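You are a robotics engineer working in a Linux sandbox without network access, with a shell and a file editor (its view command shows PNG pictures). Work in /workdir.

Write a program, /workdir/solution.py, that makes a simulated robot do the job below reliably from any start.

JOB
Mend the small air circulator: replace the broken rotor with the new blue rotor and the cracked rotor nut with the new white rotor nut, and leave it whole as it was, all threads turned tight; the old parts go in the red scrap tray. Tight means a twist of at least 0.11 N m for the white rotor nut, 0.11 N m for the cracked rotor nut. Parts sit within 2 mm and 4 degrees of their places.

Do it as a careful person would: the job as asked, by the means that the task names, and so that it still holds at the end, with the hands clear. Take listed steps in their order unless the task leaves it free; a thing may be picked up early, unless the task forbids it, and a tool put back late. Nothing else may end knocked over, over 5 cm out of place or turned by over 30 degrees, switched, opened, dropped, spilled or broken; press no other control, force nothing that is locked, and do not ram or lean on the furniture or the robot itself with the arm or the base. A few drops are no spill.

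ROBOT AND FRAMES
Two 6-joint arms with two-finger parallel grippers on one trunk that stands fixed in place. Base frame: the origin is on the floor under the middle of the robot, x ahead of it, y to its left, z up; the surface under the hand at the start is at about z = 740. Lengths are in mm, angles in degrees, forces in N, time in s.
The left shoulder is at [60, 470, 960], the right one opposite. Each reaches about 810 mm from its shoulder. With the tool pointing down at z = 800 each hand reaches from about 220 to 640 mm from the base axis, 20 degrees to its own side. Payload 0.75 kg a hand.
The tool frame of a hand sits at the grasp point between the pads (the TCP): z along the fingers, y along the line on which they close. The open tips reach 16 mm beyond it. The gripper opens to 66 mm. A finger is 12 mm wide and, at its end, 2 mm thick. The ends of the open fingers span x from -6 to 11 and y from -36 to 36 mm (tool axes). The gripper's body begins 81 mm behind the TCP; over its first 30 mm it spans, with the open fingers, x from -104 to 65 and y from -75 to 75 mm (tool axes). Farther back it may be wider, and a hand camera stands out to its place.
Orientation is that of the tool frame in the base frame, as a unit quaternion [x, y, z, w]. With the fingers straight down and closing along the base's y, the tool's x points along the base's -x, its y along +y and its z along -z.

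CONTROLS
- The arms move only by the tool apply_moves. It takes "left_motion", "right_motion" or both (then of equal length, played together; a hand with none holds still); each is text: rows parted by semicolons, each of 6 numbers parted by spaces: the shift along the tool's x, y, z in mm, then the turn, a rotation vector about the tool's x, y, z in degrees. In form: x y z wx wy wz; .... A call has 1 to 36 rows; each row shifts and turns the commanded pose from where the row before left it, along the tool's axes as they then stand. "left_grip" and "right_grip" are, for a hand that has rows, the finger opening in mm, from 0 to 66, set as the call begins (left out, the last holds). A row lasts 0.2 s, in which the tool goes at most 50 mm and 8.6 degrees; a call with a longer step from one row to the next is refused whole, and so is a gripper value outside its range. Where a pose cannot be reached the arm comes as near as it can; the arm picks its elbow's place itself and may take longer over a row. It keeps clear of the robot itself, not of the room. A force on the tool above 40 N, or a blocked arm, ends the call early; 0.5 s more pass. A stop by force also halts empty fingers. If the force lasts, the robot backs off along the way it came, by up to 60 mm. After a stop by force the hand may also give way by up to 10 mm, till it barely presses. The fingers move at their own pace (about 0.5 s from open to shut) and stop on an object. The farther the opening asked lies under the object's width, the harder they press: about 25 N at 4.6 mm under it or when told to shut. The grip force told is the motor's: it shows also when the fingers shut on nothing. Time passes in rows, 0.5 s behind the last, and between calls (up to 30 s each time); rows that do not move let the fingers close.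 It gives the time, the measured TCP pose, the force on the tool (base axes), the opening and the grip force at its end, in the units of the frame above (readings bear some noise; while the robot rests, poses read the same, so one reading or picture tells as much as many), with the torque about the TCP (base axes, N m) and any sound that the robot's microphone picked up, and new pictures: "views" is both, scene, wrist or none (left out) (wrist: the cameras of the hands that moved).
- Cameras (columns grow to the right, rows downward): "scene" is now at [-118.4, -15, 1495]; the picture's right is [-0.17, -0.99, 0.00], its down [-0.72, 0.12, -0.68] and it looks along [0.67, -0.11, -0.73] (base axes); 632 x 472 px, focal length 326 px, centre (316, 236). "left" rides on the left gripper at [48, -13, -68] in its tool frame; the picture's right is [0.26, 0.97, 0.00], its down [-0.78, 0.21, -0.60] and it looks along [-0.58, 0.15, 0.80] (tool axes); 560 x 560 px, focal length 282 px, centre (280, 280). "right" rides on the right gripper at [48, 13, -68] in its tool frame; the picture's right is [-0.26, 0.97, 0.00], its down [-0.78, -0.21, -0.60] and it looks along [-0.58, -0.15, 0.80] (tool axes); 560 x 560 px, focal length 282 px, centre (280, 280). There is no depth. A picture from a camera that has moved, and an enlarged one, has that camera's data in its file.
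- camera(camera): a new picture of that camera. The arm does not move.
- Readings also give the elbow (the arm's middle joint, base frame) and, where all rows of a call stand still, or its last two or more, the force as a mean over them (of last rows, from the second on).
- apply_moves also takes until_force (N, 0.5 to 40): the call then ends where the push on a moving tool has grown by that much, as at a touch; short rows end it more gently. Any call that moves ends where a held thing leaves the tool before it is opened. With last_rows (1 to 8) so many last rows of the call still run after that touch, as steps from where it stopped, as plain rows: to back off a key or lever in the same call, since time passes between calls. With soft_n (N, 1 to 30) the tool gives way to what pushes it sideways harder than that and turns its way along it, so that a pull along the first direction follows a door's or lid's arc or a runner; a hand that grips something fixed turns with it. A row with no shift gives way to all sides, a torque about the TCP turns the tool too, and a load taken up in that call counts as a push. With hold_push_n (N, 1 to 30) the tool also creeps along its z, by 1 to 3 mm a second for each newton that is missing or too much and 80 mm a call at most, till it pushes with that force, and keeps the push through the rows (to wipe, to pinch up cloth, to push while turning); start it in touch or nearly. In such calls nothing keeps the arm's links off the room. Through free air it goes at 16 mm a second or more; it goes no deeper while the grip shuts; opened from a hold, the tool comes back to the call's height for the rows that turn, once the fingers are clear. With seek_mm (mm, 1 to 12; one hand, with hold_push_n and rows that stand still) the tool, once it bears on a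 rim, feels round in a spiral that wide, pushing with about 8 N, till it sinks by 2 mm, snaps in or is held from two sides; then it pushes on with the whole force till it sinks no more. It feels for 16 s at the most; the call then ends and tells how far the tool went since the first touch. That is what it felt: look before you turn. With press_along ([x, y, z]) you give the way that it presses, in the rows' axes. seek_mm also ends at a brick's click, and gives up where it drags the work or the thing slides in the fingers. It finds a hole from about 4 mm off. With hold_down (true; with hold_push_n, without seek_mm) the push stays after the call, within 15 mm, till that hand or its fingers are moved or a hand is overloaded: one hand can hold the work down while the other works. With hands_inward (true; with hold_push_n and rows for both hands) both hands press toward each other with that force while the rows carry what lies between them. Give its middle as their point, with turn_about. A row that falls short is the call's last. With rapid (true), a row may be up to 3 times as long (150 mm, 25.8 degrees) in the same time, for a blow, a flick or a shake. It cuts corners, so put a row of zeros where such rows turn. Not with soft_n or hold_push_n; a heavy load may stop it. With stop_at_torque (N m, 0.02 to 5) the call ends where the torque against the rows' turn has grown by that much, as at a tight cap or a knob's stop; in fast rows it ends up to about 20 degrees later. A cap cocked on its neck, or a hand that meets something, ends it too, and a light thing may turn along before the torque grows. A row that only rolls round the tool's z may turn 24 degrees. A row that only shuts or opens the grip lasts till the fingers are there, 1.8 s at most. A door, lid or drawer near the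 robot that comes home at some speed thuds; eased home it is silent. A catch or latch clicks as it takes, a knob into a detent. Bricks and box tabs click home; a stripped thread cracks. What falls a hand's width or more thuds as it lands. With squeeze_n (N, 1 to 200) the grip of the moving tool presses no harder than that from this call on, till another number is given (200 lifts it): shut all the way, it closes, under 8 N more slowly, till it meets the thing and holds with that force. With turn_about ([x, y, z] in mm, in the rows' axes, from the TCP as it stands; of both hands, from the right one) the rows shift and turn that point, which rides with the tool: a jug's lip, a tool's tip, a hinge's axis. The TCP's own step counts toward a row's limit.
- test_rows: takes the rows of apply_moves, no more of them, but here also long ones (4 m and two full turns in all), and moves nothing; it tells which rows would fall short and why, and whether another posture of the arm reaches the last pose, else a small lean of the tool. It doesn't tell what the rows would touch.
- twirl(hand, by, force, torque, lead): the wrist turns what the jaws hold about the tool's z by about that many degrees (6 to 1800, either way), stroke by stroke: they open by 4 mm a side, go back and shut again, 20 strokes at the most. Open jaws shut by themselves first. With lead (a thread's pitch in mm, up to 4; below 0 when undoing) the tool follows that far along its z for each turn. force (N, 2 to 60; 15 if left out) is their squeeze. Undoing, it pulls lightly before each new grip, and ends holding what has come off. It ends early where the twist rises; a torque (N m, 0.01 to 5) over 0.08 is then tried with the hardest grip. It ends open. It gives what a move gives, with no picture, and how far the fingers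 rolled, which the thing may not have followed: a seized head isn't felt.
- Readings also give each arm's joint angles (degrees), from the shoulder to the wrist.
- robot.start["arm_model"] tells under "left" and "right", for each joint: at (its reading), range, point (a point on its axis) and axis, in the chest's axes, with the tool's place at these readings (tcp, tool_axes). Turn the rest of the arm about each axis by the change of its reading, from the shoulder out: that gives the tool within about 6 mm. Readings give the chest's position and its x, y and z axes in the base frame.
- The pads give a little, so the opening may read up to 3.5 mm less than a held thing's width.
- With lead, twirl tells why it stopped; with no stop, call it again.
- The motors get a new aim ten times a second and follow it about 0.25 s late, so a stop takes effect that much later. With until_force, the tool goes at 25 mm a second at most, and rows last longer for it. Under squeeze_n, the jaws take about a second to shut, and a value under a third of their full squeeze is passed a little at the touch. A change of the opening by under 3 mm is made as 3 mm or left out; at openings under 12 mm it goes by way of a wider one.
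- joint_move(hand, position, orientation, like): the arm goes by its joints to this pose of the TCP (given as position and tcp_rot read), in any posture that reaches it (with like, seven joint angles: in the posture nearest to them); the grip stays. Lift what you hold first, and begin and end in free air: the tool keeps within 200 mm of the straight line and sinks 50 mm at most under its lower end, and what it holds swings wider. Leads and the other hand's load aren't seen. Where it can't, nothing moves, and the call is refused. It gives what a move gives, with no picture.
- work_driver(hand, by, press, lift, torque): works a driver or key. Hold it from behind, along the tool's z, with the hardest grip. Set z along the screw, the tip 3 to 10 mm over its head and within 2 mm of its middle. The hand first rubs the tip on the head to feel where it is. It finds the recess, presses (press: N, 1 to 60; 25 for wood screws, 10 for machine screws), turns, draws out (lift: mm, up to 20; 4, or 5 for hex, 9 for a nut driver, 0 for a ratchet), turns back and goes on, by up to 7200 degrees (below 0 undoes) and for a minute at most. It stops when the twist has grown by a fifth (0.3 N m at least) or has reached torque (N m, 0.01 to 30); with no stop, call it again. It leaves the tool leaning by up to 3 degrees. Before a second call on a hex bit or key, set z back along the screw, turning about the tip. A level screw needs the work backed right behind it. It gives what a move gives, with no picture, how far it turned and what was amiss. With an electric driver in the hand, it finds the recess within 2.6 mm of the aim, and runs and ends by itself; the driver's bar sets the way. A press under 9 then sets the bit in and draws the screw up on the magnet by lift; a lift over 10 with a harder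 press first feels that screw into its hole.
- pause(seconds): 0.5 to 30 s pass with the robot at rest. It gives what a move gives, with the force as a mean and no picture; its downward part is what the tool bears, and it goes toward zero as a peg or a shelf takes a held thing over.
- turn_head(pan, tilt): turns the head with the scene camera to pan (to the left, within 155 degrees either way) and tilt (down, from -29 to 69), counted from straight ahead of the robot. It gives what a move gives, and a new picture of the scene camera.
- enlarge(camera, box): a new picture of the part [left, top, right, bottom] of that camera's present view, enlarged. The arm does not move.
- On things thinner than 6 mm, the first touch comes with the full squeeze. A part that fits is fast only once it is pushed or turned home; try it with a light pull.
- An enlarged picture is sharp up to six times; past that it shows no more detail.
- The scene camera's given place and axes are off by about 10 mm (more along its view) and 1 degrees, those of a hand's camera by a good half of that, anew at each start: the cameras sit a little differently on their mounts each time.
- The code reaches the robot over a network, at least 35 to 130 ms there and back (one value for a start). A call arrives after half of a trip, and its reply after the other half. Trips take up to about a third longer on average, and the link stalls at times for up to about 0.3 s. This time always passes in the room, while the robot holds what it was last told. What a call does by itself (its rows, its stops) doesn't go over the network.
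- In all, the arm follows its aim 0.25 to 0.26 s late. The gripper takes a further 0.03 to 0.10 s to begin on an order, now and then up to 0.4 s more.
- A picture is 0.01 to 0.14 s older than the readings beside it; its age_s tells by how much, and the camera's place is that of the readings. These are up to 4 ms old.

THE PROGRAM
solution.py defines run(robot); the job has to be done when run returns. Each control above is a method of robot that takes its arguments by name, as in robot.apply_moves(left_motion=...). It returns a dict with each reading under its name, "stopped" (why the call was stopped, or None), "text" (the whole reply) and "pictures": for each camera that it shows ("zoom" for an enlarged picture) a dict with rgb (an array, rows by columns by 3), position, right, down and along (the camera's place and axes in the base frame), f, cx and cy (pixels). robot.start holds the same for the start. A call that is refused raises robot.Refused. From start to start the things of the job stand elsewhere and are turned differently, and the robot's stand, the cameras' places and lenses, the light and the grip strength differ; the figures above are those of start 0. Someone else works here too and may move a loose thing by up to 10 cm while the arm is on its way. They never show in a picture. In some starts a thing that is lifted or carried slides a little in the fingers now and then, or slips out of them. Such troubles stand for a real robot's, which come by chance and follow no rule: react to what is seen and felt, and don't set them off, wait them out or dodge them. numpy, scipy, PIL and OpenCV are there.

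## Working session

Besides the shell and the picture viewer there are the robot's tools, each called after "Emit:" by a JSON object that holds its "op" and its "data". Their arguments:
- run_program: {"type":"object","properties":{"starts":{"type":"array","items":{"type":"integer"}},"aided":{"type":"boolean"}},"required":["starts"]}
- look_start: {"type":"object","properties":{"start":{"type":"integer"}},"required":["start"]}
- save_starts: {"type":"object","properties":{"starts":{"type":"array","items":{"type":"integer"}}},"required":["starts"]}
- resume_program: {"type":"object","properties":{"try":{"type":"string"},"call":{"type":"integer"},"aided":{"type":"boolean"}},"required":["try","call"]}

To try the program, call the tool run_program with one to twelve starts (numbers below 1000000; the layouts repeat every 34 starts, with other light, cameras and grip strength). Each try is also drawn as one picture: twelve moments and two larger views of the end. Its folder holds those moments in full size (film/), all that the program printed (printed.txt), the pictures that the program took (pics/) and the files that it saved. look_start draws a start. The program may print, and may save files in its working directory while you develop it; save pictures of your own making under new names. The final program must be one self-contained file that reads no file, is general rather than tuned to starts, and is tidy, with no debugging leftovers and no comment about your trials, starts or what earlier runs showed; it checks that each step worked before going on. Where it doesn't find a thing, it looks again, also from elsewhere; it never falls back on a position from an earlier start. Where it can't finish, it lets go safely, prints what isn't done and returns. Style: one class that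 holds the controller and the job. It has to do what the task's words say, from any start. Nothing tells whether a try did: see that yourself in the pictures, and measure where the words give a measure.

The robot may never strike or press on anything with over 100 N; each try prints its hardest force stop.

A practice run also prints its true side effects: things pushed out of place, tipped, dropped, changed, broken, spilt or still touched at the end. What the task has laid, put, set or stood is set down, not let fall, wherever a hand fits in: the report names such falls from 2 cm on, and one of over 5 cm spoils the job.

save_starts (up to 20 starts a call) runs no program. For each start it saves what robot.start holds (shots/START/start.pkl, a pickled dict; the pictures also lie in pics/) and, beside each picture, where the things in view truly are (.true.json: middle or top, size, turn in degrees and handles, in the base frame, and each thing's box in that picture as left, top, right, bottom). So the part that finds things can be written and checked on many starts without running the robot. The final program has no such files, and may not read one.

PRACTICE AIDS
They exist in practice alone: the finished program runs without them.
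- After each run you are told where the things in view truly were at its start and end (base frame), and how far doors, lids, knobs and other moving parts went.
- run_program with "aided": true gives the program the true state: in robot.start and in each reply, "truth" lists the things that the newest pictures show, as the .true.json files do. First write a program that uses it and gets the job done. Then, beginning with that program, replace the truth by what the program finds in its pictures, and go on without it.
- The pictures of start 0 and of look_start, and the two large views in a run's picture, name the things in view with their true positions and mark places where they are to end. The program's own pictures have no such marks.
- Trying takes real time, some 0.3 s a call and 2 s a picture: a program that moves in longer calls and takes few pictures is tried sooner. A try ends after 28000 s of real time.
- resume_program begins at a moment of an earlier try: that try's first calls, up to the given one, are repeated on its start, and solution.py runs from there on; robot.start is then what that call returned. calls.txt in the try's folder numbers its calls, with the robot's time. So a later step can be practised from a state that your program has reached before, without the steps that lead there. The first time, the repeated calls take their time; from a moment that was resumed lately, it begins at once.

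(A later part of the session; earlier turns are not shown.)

```bash
cd /workdir && cat fin.sh && ./fin.sh && wc -l solution.py && cat src/vision.py
```

```text
#!/bin/bash
# build the final solution.py
cd /workdir; (cat src/head.py src/motion.py src/vision.py src/parts.py src/job.py; printf '\n\ndef run(robot):\n    Mender(robot).run()\n') > solution.py; python3 -m py_compile solution.py
1973 solution.py
    # ------------------------------------------------------------------ seeing

    def picture(self, camera, box=None):
        """A new white-balanced picture, in which the board's grey is about one."""
        if box is None:
            shot = self.call("camera", camera=camera)["pictures"][camera]
        else:
            shot = self.call("enlarge", camera=camera, box=[int(v) for v in box])["pictures"]["zoom"]
        return self.develop(camera, shot)

    def develop(self, camera, shot):
        image = cv2.GaussianBlur(shot["rgb"].astype(np.float32), (0, 0), 0.7)
        if camera not in self.greys:
            pixels = image[::4, ::4].reshape(-1, 3)
            level = pixels.mean(1)
            pixels = pixels[(level > 60) & (level < 215)]
            tint = np.ptp(pixels, axis=1) / pixels.mean(1)
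            self.greys[camera] = np.median(pixels[tint <= np.percentile(tint, 30)], axis=0)
        axes = Rotation.from_matrix(np.transpose([shot["right"], shot["down"], shot["along"]])).as_matrix()
        return SimpleNamespace(image=image / self.greys[camera], focal=shot["f"], camera=camera,
                               centre=np.array([shot["cx"], shot["cy"]]), size=np.array(image.shape[1::-1]),
                               pose=frame(shot["position"] - self.origin, axes),
                               hidden=np.zeros(image.shape[:2], np.uint8))

    def hide(self, view, points):
        """Leave out of the view all that lies behind the hull of these points, given in the camera's frame."""
        points = np.c_[points[:, :2], np.maximum(points[:, 2], 5)]
        cv2.fillConvexPoly(view.hidden, cv2.convexHull(self.project(view, points).astype(np.int32)), 1)

    def look(self, arm, place=None):
        """A picture from the hand's camera, with its calibrated pose; round a given place, enlarged twice."""
        box = None
        if place is not None:
            ray = carry(inv(self.tool(arm) @ self.lens(arm, arm.fit)), place)
            middle = np.clip(ray[:2] / max(ray[2], 1) * 282 + 280, 140, 420).round()
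            box = np.r_[middle - 140, middle + 140]
        return self.place_view(arm, self.picture(arm.name, box))

    def overview(self):
        """A picture of the whole work place from the head's camera, with its calibrated pose."""
        view = self.picture("scene", [96, 71, 536, 401])
        view.pose = view.pose @ self.head_error
        self.take_grey(view)
        return view

    def place_view(self, arm, view):
        lens = self.lens(arm, arm.fit)
        view.pose, view.q, view.hidden = self.tool(arm) @ lens, arm.q, 0 * view.hidden
        for side in (1, -1):
            self.hide(view, carry(inv(lens), (FINGER_HULL + [0, arm.gap / 2, 0]) * [1, side, 1]))
        return view

    @staticmethod
    def project(view, points):
        """Pixels for points given in the camera's frame."""
        return points[..., :2] / np.maximum(points[..., 2:], 1) * view.focal + view.centre

    @staticmethod
    def sample(image, pixels):
        pixels = np.clip(pixels - 0.5, -9, 9999).astype(np.float32)
        colours = cv2.remap(image, pixels, None, cv2.INTER_LINEAR, borderMode=cv2.BORDER_REPLICATE)
        return np.dstack([colours, np.log((colours[..., 0] + 0.08) / (colours[..., 1] + 0.08))])

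    def shown(self, view, pixels):
        """Which pixels lie in the picture and clear of the fingers."""
        inside = ((pixels > 3) & (pixels < view.size - 3)).all(-1)
        index = np.clip(pixels, 0, view.size - 1).astype(int)
        return inside & (view.hidden[index[..., 1], index[..., 0]] == 0)

    def take_grey(self, view):
        """Renew the white balance from the bare board, wherever the view shows enough of it."""
        x, y = np.meshgrid(np.arange(-165, 130, 8.0), np.arange(-290, 260, 8.0))
        pixels = self.project(view, carry(inv(view.pose), np.dstack([x, y, 0 * x])))
        colours = self.sample(view.image, pixels)[self.shown(view, pixels) & (np.hypot(x, y) > 130), :3]
        tints = np.log(colours + 0.02) - np.log(colours + 0.02).mean(1, keepdims=True)
        colours = colours[(np.abs(tints).max(1) < 0.2) & (colours.mean(1) > 0.5) & (colours.mean(1) < 1.5)]
        if len(colours) > 150:
            grey = np.median(colours, axis=0)
            self.greys[view.camera] = self.greys[view.camera] * grey
            view.image = view.image / grey

    def level_view(self, view, centre, span, cell):
        """The view laid on a level grid around the centre: its colours, which of them are shown, and their places."""
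        steps = np.arange(-int(span / cell), int(span / cell) + 1) * cell
        x, y = np.meshgrid(steps, steps)
        places = np.dstack([x, y, 0 * x]) + centre
        pixels = self.project(view, carry(inv(view.pose), places))
        return self.sample(view.image, pixels), self.shown(view, pixels), places

    def blob_map(self, view, colour, centre, radius, span, cell):
        """How well a level disc of this colour and size stands out, on a grid around the centre."""
        margin = int(3 * radius / cell)
        colours, shown, places = self.level_view(view, centre, span + margin * cell, cell)
        score = shown * (cv2.GaussianBlur(colours @ colour, (0, 0), 0.55 * radius / cell)
                         - cv2.GaussianBlur(colours @ colour, (0, 0), 1.4 * radius / cell))
        return score[margin:-margin, margin:-margin], places[margin:-margin, margin:-margin]

    def tint_map(self, view, thing, centre, span):
        """How well a patch of the thing's tint stands out, however it may lie, on a grid around the centre."""
        colours, shown, places = self.level_view(view, centre + 0.7 * thing.height * UP, span, 2)
        red, green, blue = np.log(colours[..., :3] + 0.08).transpose(2, 0, 1)
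        misses = np.dstack([red - green, blue - green, 0.6 * green]) - thing.tint
        likeness = np.exp(-(misses ** 2).sum(-1) / max(0.03, 0.1 * norm(thing.tint[:2]) ** 2))
        return (cv2.GaussianBlur(likeness * shown, (0, 0), thing.patch / 4)
                - cv2.GaussianBlur(likeness, (0, 0), thing.patch)), places

    def scan(self, view, thing, pose, span, turns):
        """Try a thing's outline at shifts and turns round a pose. Gives the best score and its pose."""
        steps = np.arange(-(span // thing.pitch), span // thing.pitch + 1) * thing.pitch
        shifts = np.array([[x, y, 0] for x in steps for y in steps])
        best = (-1, pose)
        for turn in turns:
            turned = pose @ upright(0, turn)
            outline = placed(turned, thing.outline(carry(inv(turned), view.pose[:3, 3])))
            outline = outline[::len(outline) // 100 + 1]
            inner, outer = (self.project(view, carry(inv(view.pose), shifts[:, None] + outline[:, :3] + side))
                            for side in (-thing.pitch * outline[:, 6:9], thing.pitch * outline[:, 6:9]))
            drops = contrast(self.sample(view.image, inner), self.sample(view.image, outer), outline[:, 9:])
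            scores = (np.clip(drops / 0.25, -0.3, 1) * self.shown(view, inner) * self.shown(view, outer)).mean(1)
            scores -= abs(turn) * 2e-4
            if scores.max() > best[0]:
                best = (scores.max(), shifted(turned, shifts[scores.argmax()]))
        return best

    def find_edges(self, view, relative, outline, reach):
        """Search across each point of the outline for the place where its colour ends."""
        points = carry(relative, outline[:, :3])
        pixels = self.project(view, points)
        tangents, outs = (self.project(view, points + 0.01 * outline[:, k:k + 3] @ relative[:3, :3].T) - pixels
                          for k in (3, 6))
        normals = np.c_[-tangents[:, 1], tangents[:, 0]] / (norm(tangents, axis=1)[:, None] + 1e-12)
        normals *= np.sign((outs * normals).sum(1))[:, None]
        offsets = np.arange(-reach - 3, reach + 3.01, 0.5)
        colours = self.sample(view.image, pixels[:, None] + normals[:, None] * offsets[:, None])
        drops = contrast(colours[:, 3:-9], colours[:, 9:-3], outline[:, None, 9:])
        falls = contrast(colours[:, :-2], colours[:, 2:], outline[:, None, 9:])
        best = (drops * (1 - 0.3 * (offsets[6:-6] / reach) ** 2)).argmax(1)
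        window = best[:, None] + np.arange(2, 11)
        weights = np.maximum(np.take_along_axis(falls, window - 1, 1), 0) ** 2 + 1e-12
        found = pixels + normals * ((weights * offsets[window]).sum(1) / weights.sum(1))[:, None]
        visible = self.shown(view, pixels) & (points[:, 2] > 15)
        return found, normals, visible, visible & (drops.max(1) > 0.07) & self.shown(view, found)

    def match(self, view, relative, shape, spread, reach, start=None, grain=1):
        """Fit a shape's pose in the camera's frame to the edges in the view.

        The spread (deviations or a covariance, in the shape's frame) tells how sure the given pose is;
        reach and grain, in pixels, how far off its edges may lie at first and in the end.
        """
        prior = inv(spread if np.ndim(spread) == 2 else np.diag(np.square(spread)))
        step = np.zeros(6) if start is None else start
        reaches = [max(grain + 1, reach * 0.65 ** k) for k in range(int(np.log(max(reach / 2, 1)) / 0.43) + 3)]
        for reach in reaches:
            outline = shape(inv(relative @ nudge(step))[:3, 3])
            found, normals, visible, good = self.find_edges(view, relative @ nudge(step), outline, reach)

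            def misses(x):
                pixels = self.project(view, carry(relative @ nudge(x), outline[good, :3]))
                return ((pixels - found[good]) * normals[good]).sum(1)

            scale = max(grain / 2, reach / 5)
            for _ in range(4):
                miss, jacobian = slopes(misses, step)
                weights = 1 / (scale ** 2 + miss ** 2) / 3
                information = jacobian.T @ (jacobian * weights[:, None])
                step = step - np.linalg.solve(information + prior, jacobian.T @ (weights * miss) + prior @ step)
        pose = relative @ nudge(step)
        miss, jacobian = slopes(lambda x: misses(step_of(nudge(step) @ nudge(x))), np.zeros(6))
        weights = 1 / (scale ** 2 + miss ** 2) / 3
        hits = int((np.abs(miss) < grain).sum())
        return SimpleNamespace(pose=pose, hits=hits, share=hits / max(visible.sum(), 1), odds=step @ prior @ step,
                               information=jacobian.T @ (jacobian * weights[:, None]),
                               gradient=jacobian.T @ (weights * miss))

    # ------------------------------------------------------------------ calibrating

    def seen_from(self, arm, q, fit):
        """The work frame in the camera's frame; without joint angles, the tool's frame in it."""
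        lens = self.lens(arm, fit)
        return inv(lens if q is None else self.tool(arm, q, fit) @ lens)

    def expected(self, arm, q):
        """What seen_from gives with the present calibration, and the covariance of that."""
        relative = self.seen_from(arm, q, arm.fit)
        jacobian = slopes(lambda fit: step_of(inv(relative) @ self.seen_from(arm, q, fit)), arm.fit)[1]
        return relative, jacobian @ arm.doubt @ jacobian.T + self.view_noise(relative, q)

    @staticmethod
    def view_noise(relative, q):
        """The scatter that no calibration explains, as a covariance in the seen frame."""
        if q is None:
            return np.diag(np.square([0.4, 0.4, 0.4, 0.4, 0.4, 0.4]))
        ahead = relative.copy()
        ahead[2, 3] -= 80
        jacobian = slopes(lambda x: step_of(inv(ahead) @ nudge(x) @ ahead), np.zeros(6))[1]
        return jacobian @ np.diag(VIEW_NOISE ** 2) @ jacobian.T

    def learn(self, arm, q, result):
        """Add a matched view to the arm's calibration, and fit the calibration to all views."""
        damping = inv(np.eye(6) + result.information @ self.view_noise(result.pose, q))
        arm.views.append((q, inv(result.pose), damping @ result.information, damping @ result.gradient))
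        for _ in range(2):
            information, gradient = np.diag(FIT_SPREAD ** -2), arm.fit / FIT_SPREAD ** 2
            for q, back, weight, pull in arm.views:
                miss, jacobian = slopes(lambda fit: step_of(back @ self.seen_from(arm, q, fit)), arm.fit)
                information = information + jacobian.T @ weight @ jacobian
                gradient = gradient + jacobian.T @ (weight @ miss + pull)
            arm.doubt = inv(information)
            arm.fit = arm.fit - arm.doubt @ gradient

    def sight_fingers(self, arm, view):
        """Find the camera's place on the hand from the outline of the open fingers. Tells whether it did."""
        outline = np.vstack([
            edge(*(ends + [0, arm.gap / 2, 0]) * [1, side, 1], np.multiply(out, [1, side, 1]), DARK, count)
            for ends, out, count in zip(FINGER_EDGES, ([1, 1, 0], [0, -1, 1], [-1, -1, 0]), (20, 6, 30))
            for side in (1, -1)])
        shade = SimpleNamespace(**vars(view))
        shade.image, shade.hidden = np.clip(view.image, 0.35, 0.8), 0 * view.hidden
        relative, spread = self.expected(arm, None)
        result = max((self.match(shade, relative, lambda eye: outline, spread, reach) for reach in (60, 35, 15)),
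                     key=lambda result: result.hits - 2 * result.odds)
        if result.share > 0.75:
            self.learn(arm, None, result)
            self.place_view(arm, view)
        return result.share > 0.75

    def sight_scene(self, arm, view, share):
        """Match the closed fan and the board in a view from the hand, and learn from it if this share of them fits."""
        relative, spread = self.expected(arm, view.q)
        view.pose = inv(relative)
        marks = self.scene_outline(view.pose[:3, 3])[::5, :3]
        marks = marks[self.shown(view, self.project(view, carry(relative, marks)))]
        if len(marks) < 6:
            return False
        jacobian = slopes(lambda x: self.project(view, carry(relative @ nudge(x), marks)).ravel(), np.zeros(6))[1]
        blur = np.sqrt(np.percentile(((jacobian @ spread) * jacobian).sum(1), 80))
        start = self.first_guess(view, relative, spread) if blur > 3 and len(arm.views) < 3 else None
        result = self.match(view, relative, self.scene_outline, 2 * spread, np.clip(3 * blur, 5, 12), start)
        if result.hits < 40 or result.share < share or result.odds > 25:
            return False
        self.learn(arm, view.q, result)
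        return True

    @staticmethod
    def scene_outline(eye):
        """The edges of the board, the empty pin holders and the closed fan."""
        (x0, y0), (x1, y1) = BOARD
        rim = ring(104.2 * UP, 82, WHITE, 120)
        return np.vstack([
            edge([x1, y0, 0], [x1, y1, 0], [1, 0, 0], DARK, 75), edge([x0, y0, 0], [x1, y0, 0], [0, -1, 0], DARK, 33),
            edge([x0, y1, 0], [x1, y1, 0], [0, 1, 0], DARK, 33), rim[np.abs(rim[:, 0]) > 14],
            far_side(ring(134.2 * UP, 20.9, TEAL, 48), eye),
            *[ring(holder + 12 * UP, 3.3, DARK, 24) for holder in HOLDERS],
            *[rectangle(holder + 12 * UP, (11.06, 11.06), ORANGE + WHITE, 10) for holder in HOLDERS],
            *[far_side(ring(lug + 115.9 * UP, 8.5, ORANGE, 32), eye) for lug in LUGS]])

    def first_guess(self, view, relative, spread):
        """A first step toward the fan's pose in the view, from the coloured hub and pins."""
        marks, pixels = [], []
        for colour, centre, radius in self.coloured_marks():
            score, places = self.blob_map(view, colour, centre, radius, 55, 1.5)
            best = np.unravel_index(score.argmax(), score.shape)
            if score[best] > 0.12:
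                marks.append(centre)
                pixels.append(self.project(view, carry(relative, places[best])))
        step = np.zeros(6)
        for scale in (40, 20, 10, 5, 3, 3) if marks else ():
            miss, jacobian = slopes(
                lambda x: (self.project(view, carry(relative @ nudge(x), marks)) - pixels).ravel(), step)
            weights = np.repeat(1 / (1 + (norm(miss.reshape(-1, 2), axis=1) / scale) ** 2), 2) / 9
            step = step - np.linalg.solve(jacobian.T @ (jacobian * weights[:, None]) + inv(spread),
                                          jacobian.T @ (weights * miss) + inv(spread) @ step)
        return step

    @staticmethod
    def coloured_marks():
        return [(TEAL, 133 * UP, 21)] + [(ORANGE, lug + 114 * UP, 9) for lug in LUGS]

    def find_fan(self):
        """Find the fan with the head's camera and put the work frame there."""
        self.call("turn_head", pan=-8, tilt=50)
        view = self.picture("scene", [96, 71, 536, 401])
        middle = np.array([480, -130, BOARD_HEIGHT]) - self.origin
        maps = [self.blob_map(view, colour, centre + middle, radius, 280, 3)
                for colour, centre, radius in self.coloured_marks()]
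        score = np.prod([np.clip(score, 0, 0.4) for score, _ in maps], axis=0)
        best = np.unravel_index(score.argmax(), score.shape)
        if score[best] < 0.08 ** 3:
            raise Setback("the fan isn't seen")
        shift = maps[0][1][best] * [1, 1, 0]
        self.origin, view.pose = self.origin + shift, shifted(view.pose, -shift)
        result = self.match(view, inv(view.pose), self.scene_outline, [6, 6, 12, 1.2, 1.2, 1.2], 10)
        if result.share < 0.4:
            raise Setback("the fan's board isn't seen")
        self.head_error = inv(result.pose @ view.pose)

    def calibrate(self, arm, outlooks):
        """Look at the scene from these outlooks; a doubtful view waits till the clear ones have been learnt."""
        doubtful, fingers = [], False
        for place, turn, lean, distance in outlooks:
            self.travel(arm, self.outlook(arm, place, turn, lean, distance), grip=66)
            view = self.look(arm, place if distance < 80 else None)
            if distance >= 80:
                self.take_grey(view)
                fingers = fingers or self.sight_fingers(arm, view)
            if not self.sight_scene(arm, view, 0.72):
                doubtful.append(view)
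        if not fingers or sum(not self.sight_scene(arm, view, 0.5) for view in doubtful) > 0.4 * len(outlooks):
            arm.fit, arm.doubt, arm.views = np.zeros(18), np.diag(FIT_SPREAD ** 2), []
            raise Setback("the %s hand's camera doesn't see the fan as expected" % arm.name)

    def outlook(self, arm, place, turn, lean, distance):
        """A pose that points at the place from a distance, drawn back and leaning as far as the reach needs."""
        azimuth = self.azimuth(arm, place)
        for extra in range(60):
            pose = aim(place - 3 * extra * along(azimuth), azimuth + turn, lean + extra / 2 * (abs(turn) < 90))
            pose = pose @ frame(-distance * UP)
            if self.joints_for(arm, pose) is not None:
                break
        return pose
```

Emit:
{"op": "run_program", "data": {"starts": [300,301,302,303,304,305,306,307,308,309,310,311]}}

```text
start 300: the program ran to its end; ended at 1206 s after 751 calls; force stops 0; side effects: none; picture: runs/091_start300/film.png
truly, at the start (base frame, mm): blue rotor middle [520.0, 89.0, 763.0], turned -90.0 degrees; front guard middle [470.0, -85.0, 864.0], turned -90.0 degrees; white rotor nut middle [483.0, -222.0, 758.0], turned -46.0 degrees; guard pin middle [470.0, 7.0, 854.0], turned -90.0 degrees; guard pin middle [470.0, -177.0, 854.0], turned -90.0 degrees; broken rotor middle [463.0, -88.0, 835.0], turned -90.0 degrees; cracked rotor nut middle [470.0, -85.0, 858.0], turned -90.0 degrees; red scrap tray top [450.0, 269.0, 753.0], turned -90.0 degrees; fan parts board middle [450.0, -20.0, 750.0], turned -90.0 degrees; small fan body middle [470.0, -85.0, 804.0], turned -90.0 degrees; red scrap tray middle [450.0, 269.0, 760.0], turned -90.0 degrees
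truly, at the end (base frame, mm): blue rotor middle [464.0, -89.0, 835.0], turned -148.0 degrees; front guard middle [467.0, -87.0, 864.0], turned -91.0 degrees; white rotor nut middle [467.0, -87.0, 858.0], turned -73.0 degrees; guard pin middle [468.0, 5.0, 854.0], turned -84.0 degrees; guard pin middle [466.0, -179.0, 854.0], turned -125.0 degrees; broken rotor middle [473.0, 262.0, 767.0], turned -92.0 degrees; cracked rotor nut middle [376.0, 265.0, 762.0], turned 37.0 degrees; red scrap tray top [450.0, 269.0, 753.0], turned -90.0 degrees; red scrap tray middle [450.0, 269.0, 760.0], turned -90.0 degrees
While screwing the white nut on tight: the fan's rim isn't seen where it should be.
The air circulator is mended.

start 301: the program ran to its end; ended at 1026 s after 658 calls; force stops 0; side effects: none; picture: runs/091_start301/film.png
truly, at the start (base frame, mm): blue rotor middle [470.0, 89.0, 763.0], turned -90.0 degrees; front guard middle [420.0, -85.0, 864.0], turned -90.0 degrees; white rotor nut middle [388.0, -264.0, 758.0], turned 84.0 degrees; guard pin middle [420.0, 7.0, 854.0], turned -90.0 degrees; guard pin middle [420.0, -177.0, 854.0], turned -90.0 degrees; broken rotor middle [413.0, -88.0, 835.0], turned -90.0 degrees; cracked rotor nut middle [420.0, -85.0, 858.0], turned -90.0 degrees; red scrap tray top [400.0, 269.0, 753.0], turned -90.0 degrees; small fan body middle [420.0, -85.0, 804.0], turned -90.0 degrees; red scrap tray middle [400.0, 269.0, 760.0], turned -90.0 degrees; fan parts board middle [400.0, -20.0, 750.0], turned -90.0 degrees; small air circulator leaflet middle [702.0, -22.0, 873.0], turned -86.0 degrees
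truly, at the end (base frame, mm): blue rotor middle [419.0, -90.0, 835.0], turned -105.0 degrees; front guard middle [420.0, -87.0, 864.0], turned -90.0 degrees; white rotor nut middle [420.0, -87.0, 858.0], turned 103.0 degrees; guard pin middle [420.0, 5.0, 854.0], turned -104.0 degrees; guard pin middle [419.0, -179.0, 854.0], turned -102.0 degrees; broken rotor middle [421.0, 261.0, 767.0], turned -93.0 degrees; cracked rotor nut middle [325.0, 265.0, 762.0], turned 30.0 degrees; red scrap tray top [400.0, 269.0, 753.0], turned -90.0 degrees; red scrap tray middle [400.0, 269.0, 760.0], turned -90.0 degrees; small fan body middle [420.0, -87.0, 804.0], turned -90.0 degrees
The air circulator is mended.

start 302: the program ran to its end; ended at 1192 s after 769 calls; force stops 0; side effects: none; picture: runs/091_start302/film.png
truly, at the start (base frame, mm): blue rotor middle [568.0, -2.0, 763.0], turned -4.0 degrees; front guard middle [570.0, -185.0, 864.0], turned -90.0 degrees; white rotor nut middle [586.0, -320.0, 758.0], turned 122.0 degrees; guard pin middle [570.0, -93.0, 854.0], turned -90.0 degrees; guard pin middle [570.0, -277.0, 854.0], turned -90.0 degrees; broken rotor middle [563.0, -188.0, 835.0], turned -90.0 degrees; red scrap tray top [550.0, 169.0, 753.0], turned -90.0 degrees; red scrap tray middle [550.0, 169.0, 760.0], turned -90.0 degrees; fan parts board middle [550.0, -120.0, 750.0], turned -90.0 degrees; small fan body middle [570.0, -185.0, 804.0], turned -90.0 degrees
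truly, at the end (base frame, mm): blue rotor middle [565.0, -193.0, 835.0], turned -55.0 degrees; front guard middle [563.0, -191.0, 864.0], turned -92.0 degrees; white rotor nut middle [563.0, -190.0, 858.0], turned 76.0 degrees; guard pin middle [566.0, -98.0, 854.0], turned -116.0 degrees; guard pin middle [560.0, -282.0, 854.0], turned -106.0 degrees; broken rotor middle [575.0, 158.0, 767.0], turned -58.0 degrees; cracked rotor nut middle [473.0, 167.0, 762.0], turned 0.0 degrees; red scrap tray top [550.0, 169.0, 753.0], turned -90.0 degrees; small fan body middle [563.0, -190.0, 804.0], turned -92.0 degrees
While screwing the white nut on tight: the fan's rim isn't seen where it should be.
The air circulator is mended.

start 303: the program ran to its end; ended at 1139 s after 716 calls; force stops 0; side effects: none; picture: runs/091_start303/film.png
truly, at the start (base frame, mm): blue rotor middle [485.0, 50.0, 763.0], turned 99.0 degrees; front guard middle [520.0, -135.0, 864.0], turned -90.0 degrees; white rotor nut middle [366.0, -328.0, 758.0], turned -154.0 degrees; broken rotor middle [513.0, -138.0, 835.0], turned -90.0 degrees; cracked rotor nut middle [520.0, -135.0, 858.0], turned -90.0 degrees; red scrap tray top [500.0, 219.0, 753.0], turned -90.0 degrees; small fan body middle [520.0, -135.0, 804.0], turned -90.0 degrees; fan parts board middle [500.0, -70.0, 750.0], turned -90.0 degrees; red scrap tray middle [500.0, 219.0, 760.0], turned -90.0 degrees
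truly, at the end (base frame, mm): blue rotor middle [518.0, -140.0, 835.0], turned -71.0 degrees; front guard middle [517.0, -137.0, 864.0], turned -91.0 degrees; white rotor nut middle [517.0, -137.0, 858.0], turned -141.0 degrees; guard pin middle [519.0, -45.0, 854.0], turned -102.0 degrees; guard pin middle [515.0, -229.0, 854.0], turned -102.0 degrees; broken rotor middle [532.0, 221.0, 767.0], turned 96.0 degrees; cracked rotor nut middle [425.0, 215.0, 762.0], turned 14.0 degrees; red scrap tray top [500.0, 219.0, 753.0], turned -90.0 degrees; red scrap tray middle [500.0, 219.0, 760.0], turned -90.0 degrees; small fan body middle [517.0, -137.0, 804.0], turned -91.0 degrees
The air circulator is mended.

start 304: the program ran to its end; ended at 1120 s after 699 calls; force stops 0; side effects: none; picture: runs/091_start304/film.png
truly, at the start (base frame, mm): blue rotor middle [520.0, 39.0, 763.0], turned -90.0 degrees; front guard middle [470.0, -135.0, 864.0], turned -90.0 degrees; white rotor nut middle [292.0, -256.0, 758.0], turned 9.0 degrees; guard pin middle [470.0, -227.0, 854.0], turned -90.0 degrees; broken rotor middle [463.0, -138.0, 835.0], turned -90.0 degrees; red scrap tray top [450.0, 219.0, 753.0], turned -90.0 degrees; fan parts board middle [450.0, -70.0, 750.0], turned -90.0 degrees; red scrap tray middle [450.0, 219.0, 760.0], turned -90.0 degrees; small fan body middle [470.0, -135.0, 804.0], turned -90.0 degrees
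truly, at the end (base frame, mm): blue rotor middle [471.0, -138.0, 835.0], turned -71.0 degrees; front guard middle [470.0, -135.0, 864.0], turned -90.0 degrees; guard pin middle [470.0, -43.0, 854.0], turned -101.0 degrees; guard pin middle [470.0, -227.0, 854.0], turned -101.0 degrees; broken rotor middle [472.0, 208.0, 767.0], turned -37.0 degrees; cracked rotor nut middle [373.0, 215.0, 762.0], turned 17.0 degrees; red scrap tray top [450.0, 219.0, 753.0], turned -90.0 degrees; red scrap tray middle [450.0, 219.0, 760.0], turned -90.0 degrees; small fan body middle [470.0, -135.0, 804.0], turned -90.0 degrees
While fitting the blue rotor: the blue rotor isn't where it was seen.
The air circulator is mended.

start 305: the program ran to its end; ended at 1191 s after 734 calls; force stops 0; side effects: none; picture: runs/091_start305/film.png
truly, at the start (base frame, mm): blue rotor middle [520.0, 139.0, 763.0], turned -90.0 degrees; front guard middle [470.0, -35.0, 864.0], turned -90.0 degrees; white rotor nut middle [321.0, -5.0, 758.0], turned 66.0 degrees; guard pin middle [470.0, -127.0, 854.0], turned -90.0 degrees; broken rotor middle [463.0, -38.0, 835.0], turned -90.0 degrees; cracked rotor nut middle [470.0, -35.0, 858.0], turned -90.0 degrees; red scrap tray top [450.0, 319.0, 753.0], turned -90.0 degrees; fan parts board middle [450.0, 30.0, 750.0], turned -90.0 degrees; small fan body middle [470.0, -35.0, 804.0], turned -90.0 degrees; red scrap tray middle [450.0, 319.0, 760.0], turned -90.0 degrees
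truly, at the end (base frame, mm): blue rotor middle [458.0, -41.0, 835.0], turned -147.0 degrees; front guard middle [461.0, -39.0, 864.0], turned -85.0 degrees; guard pin middle [452.0, 52.0, 854.0], turned -73.0 degrees; guard pin middle [468.0, -131.0, 854.0], turned -96.0 degrees; broken rotor middle [473.0, 304.0, 767.0], turned -74.0 degrees; cracked rotor nut middle [376.0, 311.0, 762.0], turned 48.0 degrees; red scrap tray top [450.0, 318.0, 753.0], turned -90.0 degrees; red scrap tray middle [450.0, 318.0, 760.0], turned -90.0 degrees
While fitting the blue rotor: the blue rotor isn't where it was seen.
The air circulator is mended.

start 306: the program ran to its end; ended at 1113 s after 673 calls; force stops 0; side effects: none; picture: runs/091_start306/film.png
truly, at the start (base frame, mm): blue rotor middle [520.0, -61.0, 763.0], turned -90.0 degrees; front guard middle [470.0, -235.0, 864.0], turned -90.0 degrees; white rotor nut middle [326.0, -233.0, 758.0], turned 18.0 degrees; guard pin middle [470.0, -143.0, 854.0], turned -90.0 degrees; guard pin middle [470.0, -327.0, 854.0], turned -90.0 degrees; broken rotor middle [463.0, -238.0, 835.0], turned -90.0 degrees; cracked rotor nut middle [470.0, -235.0, 858.0], turned -90.0 degrees; red scrap tray top [450.0, 119.0, 753.0], turned -90.0 degrees; red scrap tray middle [450.0, 119.0, 760.0], turned -90.0 degrees; fan parts board middle [450.0, -170.0, 750.0], turned -90.0 degrees; small fan body middle [470.0, -235.0, 804.0], turned -90.0 degrees
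truly, at the end (base frame, mm): blue rotor middle [468.0, -240.0, 835.0], turned -104.0 degrees; front guard middle [469.0, -236.0, 864.0], turned -91.0 degrees; guard pin middle [471.0, -144.0, 854.0], turned -87.0 degrees; guard pin middle [467.0, -328.0, 854.0], turned -98.0 degrees; broken rotor middle [473.0, 111.0, 767.0], turned -37.0 degrees; cracked rotor nut middle [374.0, 117.0, 762.0], turned 35.0 degrees; red scrap tray top [450.0, 119.0, 753.0], turned -90.0 degrees; small fan body middle [469.0, -236.0, 804.0], turned -91.0 degrees; fan parts board middle [450.0, -170.0, 750.0], turned -90.0 degrees; red scrap tray middle [450.0, 119.0, 760.0], turned -90.0 degrees
While putting the cracked rotor nut in the tray: the cracked rotor nut isn't where it was seen.
The air circulator is mended.

start 307: the program ran to its end; ended at 1096 s after 688 calls; force stops 0; side effects: none; picture: runs/091_start307/film.png
truly, at the start (base frame, mm): blue rotor middle [470.0, 89.0, 763.0], turned -90.0 degrees; front guard middle [420.0, -85.0, 864.0], turned -90.0 degrees; white rotor nut middle [379.0, -235.0, 758.0], turned -95.0 degrees; guard pin middle [420.0, 7.0, 854.0], turned -90.0 degrees; guard pin middle [420.0, -177.0, 854.0], turned -90.0 degrees; broken rotor middle [413.0, -88.0, 835.0], turned -90.0 degrees; cracked rotor nut middle [420.0, -85.0, 858.0], turned -90.0 degrees; red scrap tray top [400.0, 269.0, 753.0], turned -90.0 degrees; fan parts board middle [400.0, -20.0, 750.0], turned -90.0 degrees; small fan body middle [420.0, -85.0, 804.0], turned -90.0 degrees; red scrap tray middle [400.0, 269.0, 760.0], turned -90.0 degrees; small air circulator leaflet middle [699.0, -115.0, 873.0], turned -93.0 degrees
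truly, at the end (base frame, mm): blue rotor middle [418.0, -92.0, 835.0], turned -105.0 degrees; front guard middle [419.0, -88.0, 864.0], turned -92.0 degrees; white rotor nut middle [419.0, -89.0, 858.0], turned -149.0 degrees; guard pin middle [423.0, 3.0, 854.0], turned -105.0 degrees; guard pin middle [415.0, -181.0, 854.0], turned -126.0 degrees; broken rotor middle [426.0, 261.0, 767.0], turned -94.0 degrees; cracked rotor nut middle [328.0, 267.0, 762.0], turned 27.0 degrees; red scrap tray top [400.0, 269.0, 753.0], turned -90.0 degrees; red scrap tray middle [400.0, 269.0, 760.0], turned -90.0 degrees; small fan body middle [419.0, -89.0, 804.0], turned -92.0 degrees
While screwing the white nut on tight: there is no room for the hand at the white rotor nut.
The air circulator is mended.

start 308: the program ran to its end; ended at 1079 s after 676 calls; force stops 0; side effects: none; picture: runs/091_start308/film.png
truly, at the start (base frame, mm): blue rotor middle [520.0, -11.0, 763.0], turned -90.0 degrees; front guard middle [470.0, -185.0, 864.0], turned -90.0 degrees; white rotor nut middle [290.0, -371.0, 758.0], turned 149.0 degrees; guard pin middle [470.0, -277.0, 854.0], turned -90.0 degrees; broken rotor middle [463.0, -188.0, 835.0], turned -90.0 degrees; red scrap tray top [450.0, 169.0, 753.0], turned -90.0 degrees; small fan body middle [470.0, -185.0, 804.0], turned -90.0 degrees; red scrap tray middle [450.0, 169.0, 760.0], turned -90.0 degrees; fan parts board middle [450.0, -120.0, 750.0], turned -90.0 degrees
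truly, at the end (base frame, mm): blue rotor middle [467.0, -189.0, 835.0], turned -131.0 degrees; front guard middle [469.0, -187.0, 864.0], turned -92.0 degrees; guard pin middle [471.0, -94.0, 854.0], turned -81.0 degrees; guard pin middle [466.0, -278.0, 854.0], turned -80.0 degrees; broken rotor middle [477.0, 159.0, 767.0], turned -37.0 degrees; cracked rotor nut middle [374.0, 165.0, 762.0], turned 10.0 degrees; red scrap tray top [450.0, 169.0, 753.0], turned -90.0 degrees; small fan body middle [469.0, -186.0, 804.0], turned -92.0 degrees; red scrap tray middle [450.0, 169.0, 760.0], turned -90.0 degrees
The air circulator is mended.

start 309: the program ran to its end; ended at 1004 s after 637 calls; force stops 0; side effects: none; picture: runs/091_start309/film.png
truly, at the start (base frame, mm): blue rotor middle [470.0, -11.0, 763.0], turned -90.0 degrees; front guard middle [420.0, -185.0, 864.0], turned -90.0 degrees; white rotor nut middle [393.0, -373.0, 758.0], turned -152.0 degrees; guard pin middle [420.0, -93.0, 854.0], turned -90.0 degrees; guard pin middle [420.0, -277.0, 854.0], turned -90.0 degrees; broken rotor middle [413.0, -188.0, 835.0], turned -90.0 degrees; red scrap tray top [400.0, 169.0, 753.0], turned -90.0 degrees; small fan body middle [420.0, -185.0, 804.0], turned -90.0 degrees; fan parts board middle [400.0, -120.0, 750.0], turned -90.0 degrees; red scrap tray middle [400.0, 169.0, 760.0], turned -90.0 degrees; small air circulator leaflet middle [711.0, -205.0, 873.0], turned -84.0 degrees
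truly, at the end (base frame, mm): blue rotor middle [419.0, -190.0, 835.0], turned -100.0 degrees; front guard middle [419.0, -187.0, 864.0], turned -90.0 degrees; white rotor nut middle [419.0, -186.0, 858.0], turned -147.0 degrees; guard pin middle [419.0, -94.0, 854.0], turned -101.0 degrees; guard pin middle [419.0, -278.0, 854.0], turned -57.0 degrees; broken rotor middle [425.0, 158.0, 767.0], turned -35.0 degrees; cracked rotor nut middle [325.0, 164.0, 762.0], turned 18.0 degrees; red scrap tray top [400.0, 169.0, 753.0], turned -90.0 degrees; small fan body middle [419.0, -186.0, 804.0], turned -90.0 degrees; red scrap tray middle [400.0, 169.0, 760.0], turned -90.0 degrees; fan parts board middle [400.0, -120.0, 750.0], turned -90.0 degrees
The air circulator is mended.

start 310: the program ran to its end; ended at 1442 s after 727 calls; force stops 0; side effects: none; picture: runs/091_start310/film.png
truly, at the start (base frame, mm): blue rotor middle [570.0, -61.0, 763.0], turned -90.0 degrees; front guard middle [520.0, -235.0, 864.0], turned -90.0 degrees; white rotor nut middle [428.0, -437.0, 758.0], turned -89.0 degrees; guard pin middle [520.0, -143.0, 854.0], turned -90.0 degrees; guard pin middle [520.0, -327.0, 854.0], turned -90.0 degrees; broken rotor middle [513.0, -238.0, 835.0], turned -90.0 degrees; red scrap tray top [500.0, 119.0, 753.0], turned -90.0 degrees; red scrap tray middle [500.0, 119.0, 760.0], turned -90.0 degrees; small fan body middle [520.0, -235.0, 804.0], turned -90.0 degrees; fan parts board middle [500.0, -170.0, 750.0], turned -90.0 degrees
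truly, at the end (base frame, mm): blue rotor middle [570.0, -61.0, 763.0], turned -90.0 degrees; front guard middle [499.0, -656.0, 761.0], turned -90.0 degrees; white rotor nut middle [428.0, -437.0, 758.0], turned -89.0 degrees; guard pin middle [499.0, -565.0, 752.0], turned -95.0 degrees; guard pin middle [500.0, -749.0, 752.0], turned -104.0 degrees; broken rotor middle [512.0, -239.0, 835.0], turned -90.0 degrees; cracked rotor nut middle [421.0, 119.0, 762.0], turned 7.0 degrees; red scrap tray top [500.0, 119.0, 753.0], turned -90.0 degrees; small fan body middle [519.0, -236.0, 804.0], turned -90.0 degrees; fan parts board middle [500.0, -170.0, 750.0], turned -90.0 degrees
While finding the fan and the parts: the blue rotor isn't seen.
While finding the fan and the parts: the blue rotor isn't seen.
While finding the fan and the parts: the scrap tray isn't seen.
While finding the fan and the parts: the scrap tray isn't seen.
While putting the cracked rotor nut in the tray: the cracked rotor nut isn't seen in the tray.
While putting the cracked rotor nut in the tray: the fallen cracked rotor nut isn't found.
While putting the cracked rotor nut in the tray: the fallen cracked rotor nut isn't found.
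While putting the cracked rotor nut in the tray: the fallen cracked rotor nut isn't found.
While putting the cracked rotor nut in the tray: the fallen cracked rotor nut isn't found.
While putting the cracked rotor nut in the tray: the fallen cracked rotor nut isn't found.
While putting the cracked rotor nut in the tray: the fallen cracked rotor nut isn't found.
While putting the cracked rotor nut in the tray: the fallen cracked rotor nut isn't found.
Not done: putting the cracked rotor nut in the tray; putting the broken rotor in the tray; fitting the blue rotor; screwing the white nut on tight; fitting the guard; pressing the guard pins home; checking the work.

start 311: the program ran to its end; ended at 1144 s after 746 calls; force stops 0; side effects: none; picture: runs/091_start311/film.png
truly, at the start (base frame, mm): blue rotor middle [520.0, 39.0, 763.0], turned -90.0 degrees; front guard middle [470.0, -135.0, 864.0], turned -90.0 degrees; white rotor nut middle [303.0, -200.0, 758.0], turned 144.0 degrees; guard pin middle [470.0, -227.0, 854.0], turned -90.0 degrees; broken rotor middle [463.0, -138.0, 835.0], turned -90.0 degrees; cracked rotor nut middle [470.0, -135.0, 858.0], turned -90.0 degrees; red scrap tray top [450.0, 219.0, 753.0], turned -90.0 degrees; red scrap tray middle [450.0, 219.0, 760.0], turned -90.0 degrees; fan parts board middle [450.0, -70.0, 750.0], turned -90.0 degrees; small fan body middle [470.0, -135.0, 804.0], turned -90.0 degrees
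truly, at the end (base frame, mm): blue rotor middle [466.0, -139.0, 835.0], turned -134.0 degrees; front guard middle [469.0, -136.0, 864.0], turned -92.0 degrees; guard pin middle [471.0, -45.0, 854.0], turned -96.0 degrees; guard pin middle [466.0, -229.0, 854.0], turned -81.0 degrees; broken rotor middle [475.0, 208.0, 767.0], turned -36.0 degrees; cracked rotor nut middle [374.0, 217.0, 762.0], turned 17.0 degrees; red scrap tray top [450.0, 219.0, 753.0], turned -90.0 degrees; red scrap tray middle [450.0, 219.0, 760.0], turned -90.0 degrees; small fan body middle [469.0, -137.0, 804.0], turned -92.0 degrees
The air circulator is mended.
```

```bash
cd /workdir && cp -r src src_v13 && ls runs/091_start310 runs/091_start310/pics | head -60; ls shots | wc -l; cat dev/off.py; cat mont.py
```

```text
runs/091_start310:
calls.txt
film
film.png
pics
printed.txt
solution.py

runs/091_start310/pics:
000_left.json
000_left.png
000_right.json
000_right.png
000_scene.json
000_scene.png
006_scene.json
006_scene.png
007_zoom.json
007_zoom.png
010_right.json
010_right.png
015_right.json
015_right.png
020_right.json
020_right.png
024_zoom.json
024_zoom.png
029_zoom.json
029_zoom.png
033_zoom.json
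033_zoom.png
038_zoom.json
038_zoom.png
044_zoom.json
044_zoom.png
052_zoom.json
052_zoom.png
061_left.json
061_left.png
064_left.json
064_left.png
068_left.json
068_left.png
071_zoom.json
071_zoom.png
076_zoom.json
076_zoom.png
077_zoom.json
077_zoom.png
078_zoom.json
078_zoom.png
081_right.json
081_right.png
088_left.json
088_left.png
091_zoom.json
091_zoom.png
092_zoom.json
092_zoom.png
093_zoom.json
34
"""offline helpers"""
import sys,pickle,glob,subprocess,numpy as np,cv2
sys.path.insert(0,'/workdir')
src=''.join(open('/workdir/src/%s.py'%n).read() for n in('head','motion','vision','parts','job'))+open('/workdir/dev/tail.py').read()
exec(src)
def mk(run):
    L=pickle.load(open('/workdir/runs/%s/log.pkl'%run,'rb'))
    st=L[0][2]
    if 'arm_model' not in st: st=dict(st,arm_model=pickle.load(open('/workdir/shots/0/start.pkl','rb'))['arm_model'])
    s=Mender(SimpleNamespace(start=st));s.robot=None
    return s,L
def lview(f):
    d=pickle.load(open(f,'rb'));v=SimpleNamespace(**d['view']);v.image=cv2.imdecode(d['png'],1)[...,::-1].astype(np.float32)/d['grey'];v.hidden=cv2.imdecode(d['hid'],0);return d,v
import json
from PIL import Image
def cview(s,L,run,n):
    """the view of call n, from pics/"""
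    f=sorted(glob.glob('/workdir/runs/%s/pics/*.png'%run))[3:][sum(bool(l[2].get('pictures')) for l in L[1:n])];kind=f.split('_')[-1][:-4]
    cam=L[n][1]['camera'];shot=dict(L[n][2]['pictures'][kind],rgb=np.array(Image.open(f).convert('RGB')))
    s.now=[l[2] for l in L[:n+1] if 'left_position' in l[2]][-1]
    for a in s.arms: s.read_arm(a)
    v=s.develop(cam,shot)
    if cam=='scene': v.pose=v.pose@s.head_error;return v
    return s.place_view(getattr(s,cam),v)
def xviews(f):
    d=pickle.load(open(f,'rb'));V=[]
    for e in d['views']:
        v=SimpleNamespace(**e['view']);v.image=cv2.imdecode(e['png'],1)[...,::-1].astype(np.float32)/e['grey'];v.hidden=cv2.imdecode(e['hid'],0);V.append(v)
    return d,V
import sys
from PIL import Image, ImageDraw
def mont(out,files,cols=2,scale=1):
    ims=[Image.open(f).convert('RGB') for f in files]
    ims=[i.resize((int(i.width*scale),int(i.height*scale)),Image.LANCZOS) for i in ims]
    w=max(i.width for i in ims);h=max(i.height for i in ims)
    W=Image.new('RGB',(w*cols,h*((len(ims)+cols-1)//cols)))
    for k,i in enumerate(ims):
        ImageDraw.Draw(i).text((3,3),files[k].replace('runs/','').replace('/pics',''),fill=(0,255,0))
        W.paste(i,(w*(k%cols),h*(k//cols)))
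    W.save(out)
if __name__=='__main__':
    mont('/workdir/pics/m.png',sys.argv[3:],int(sys.argv[1]),float(sys.argv[2]))
```

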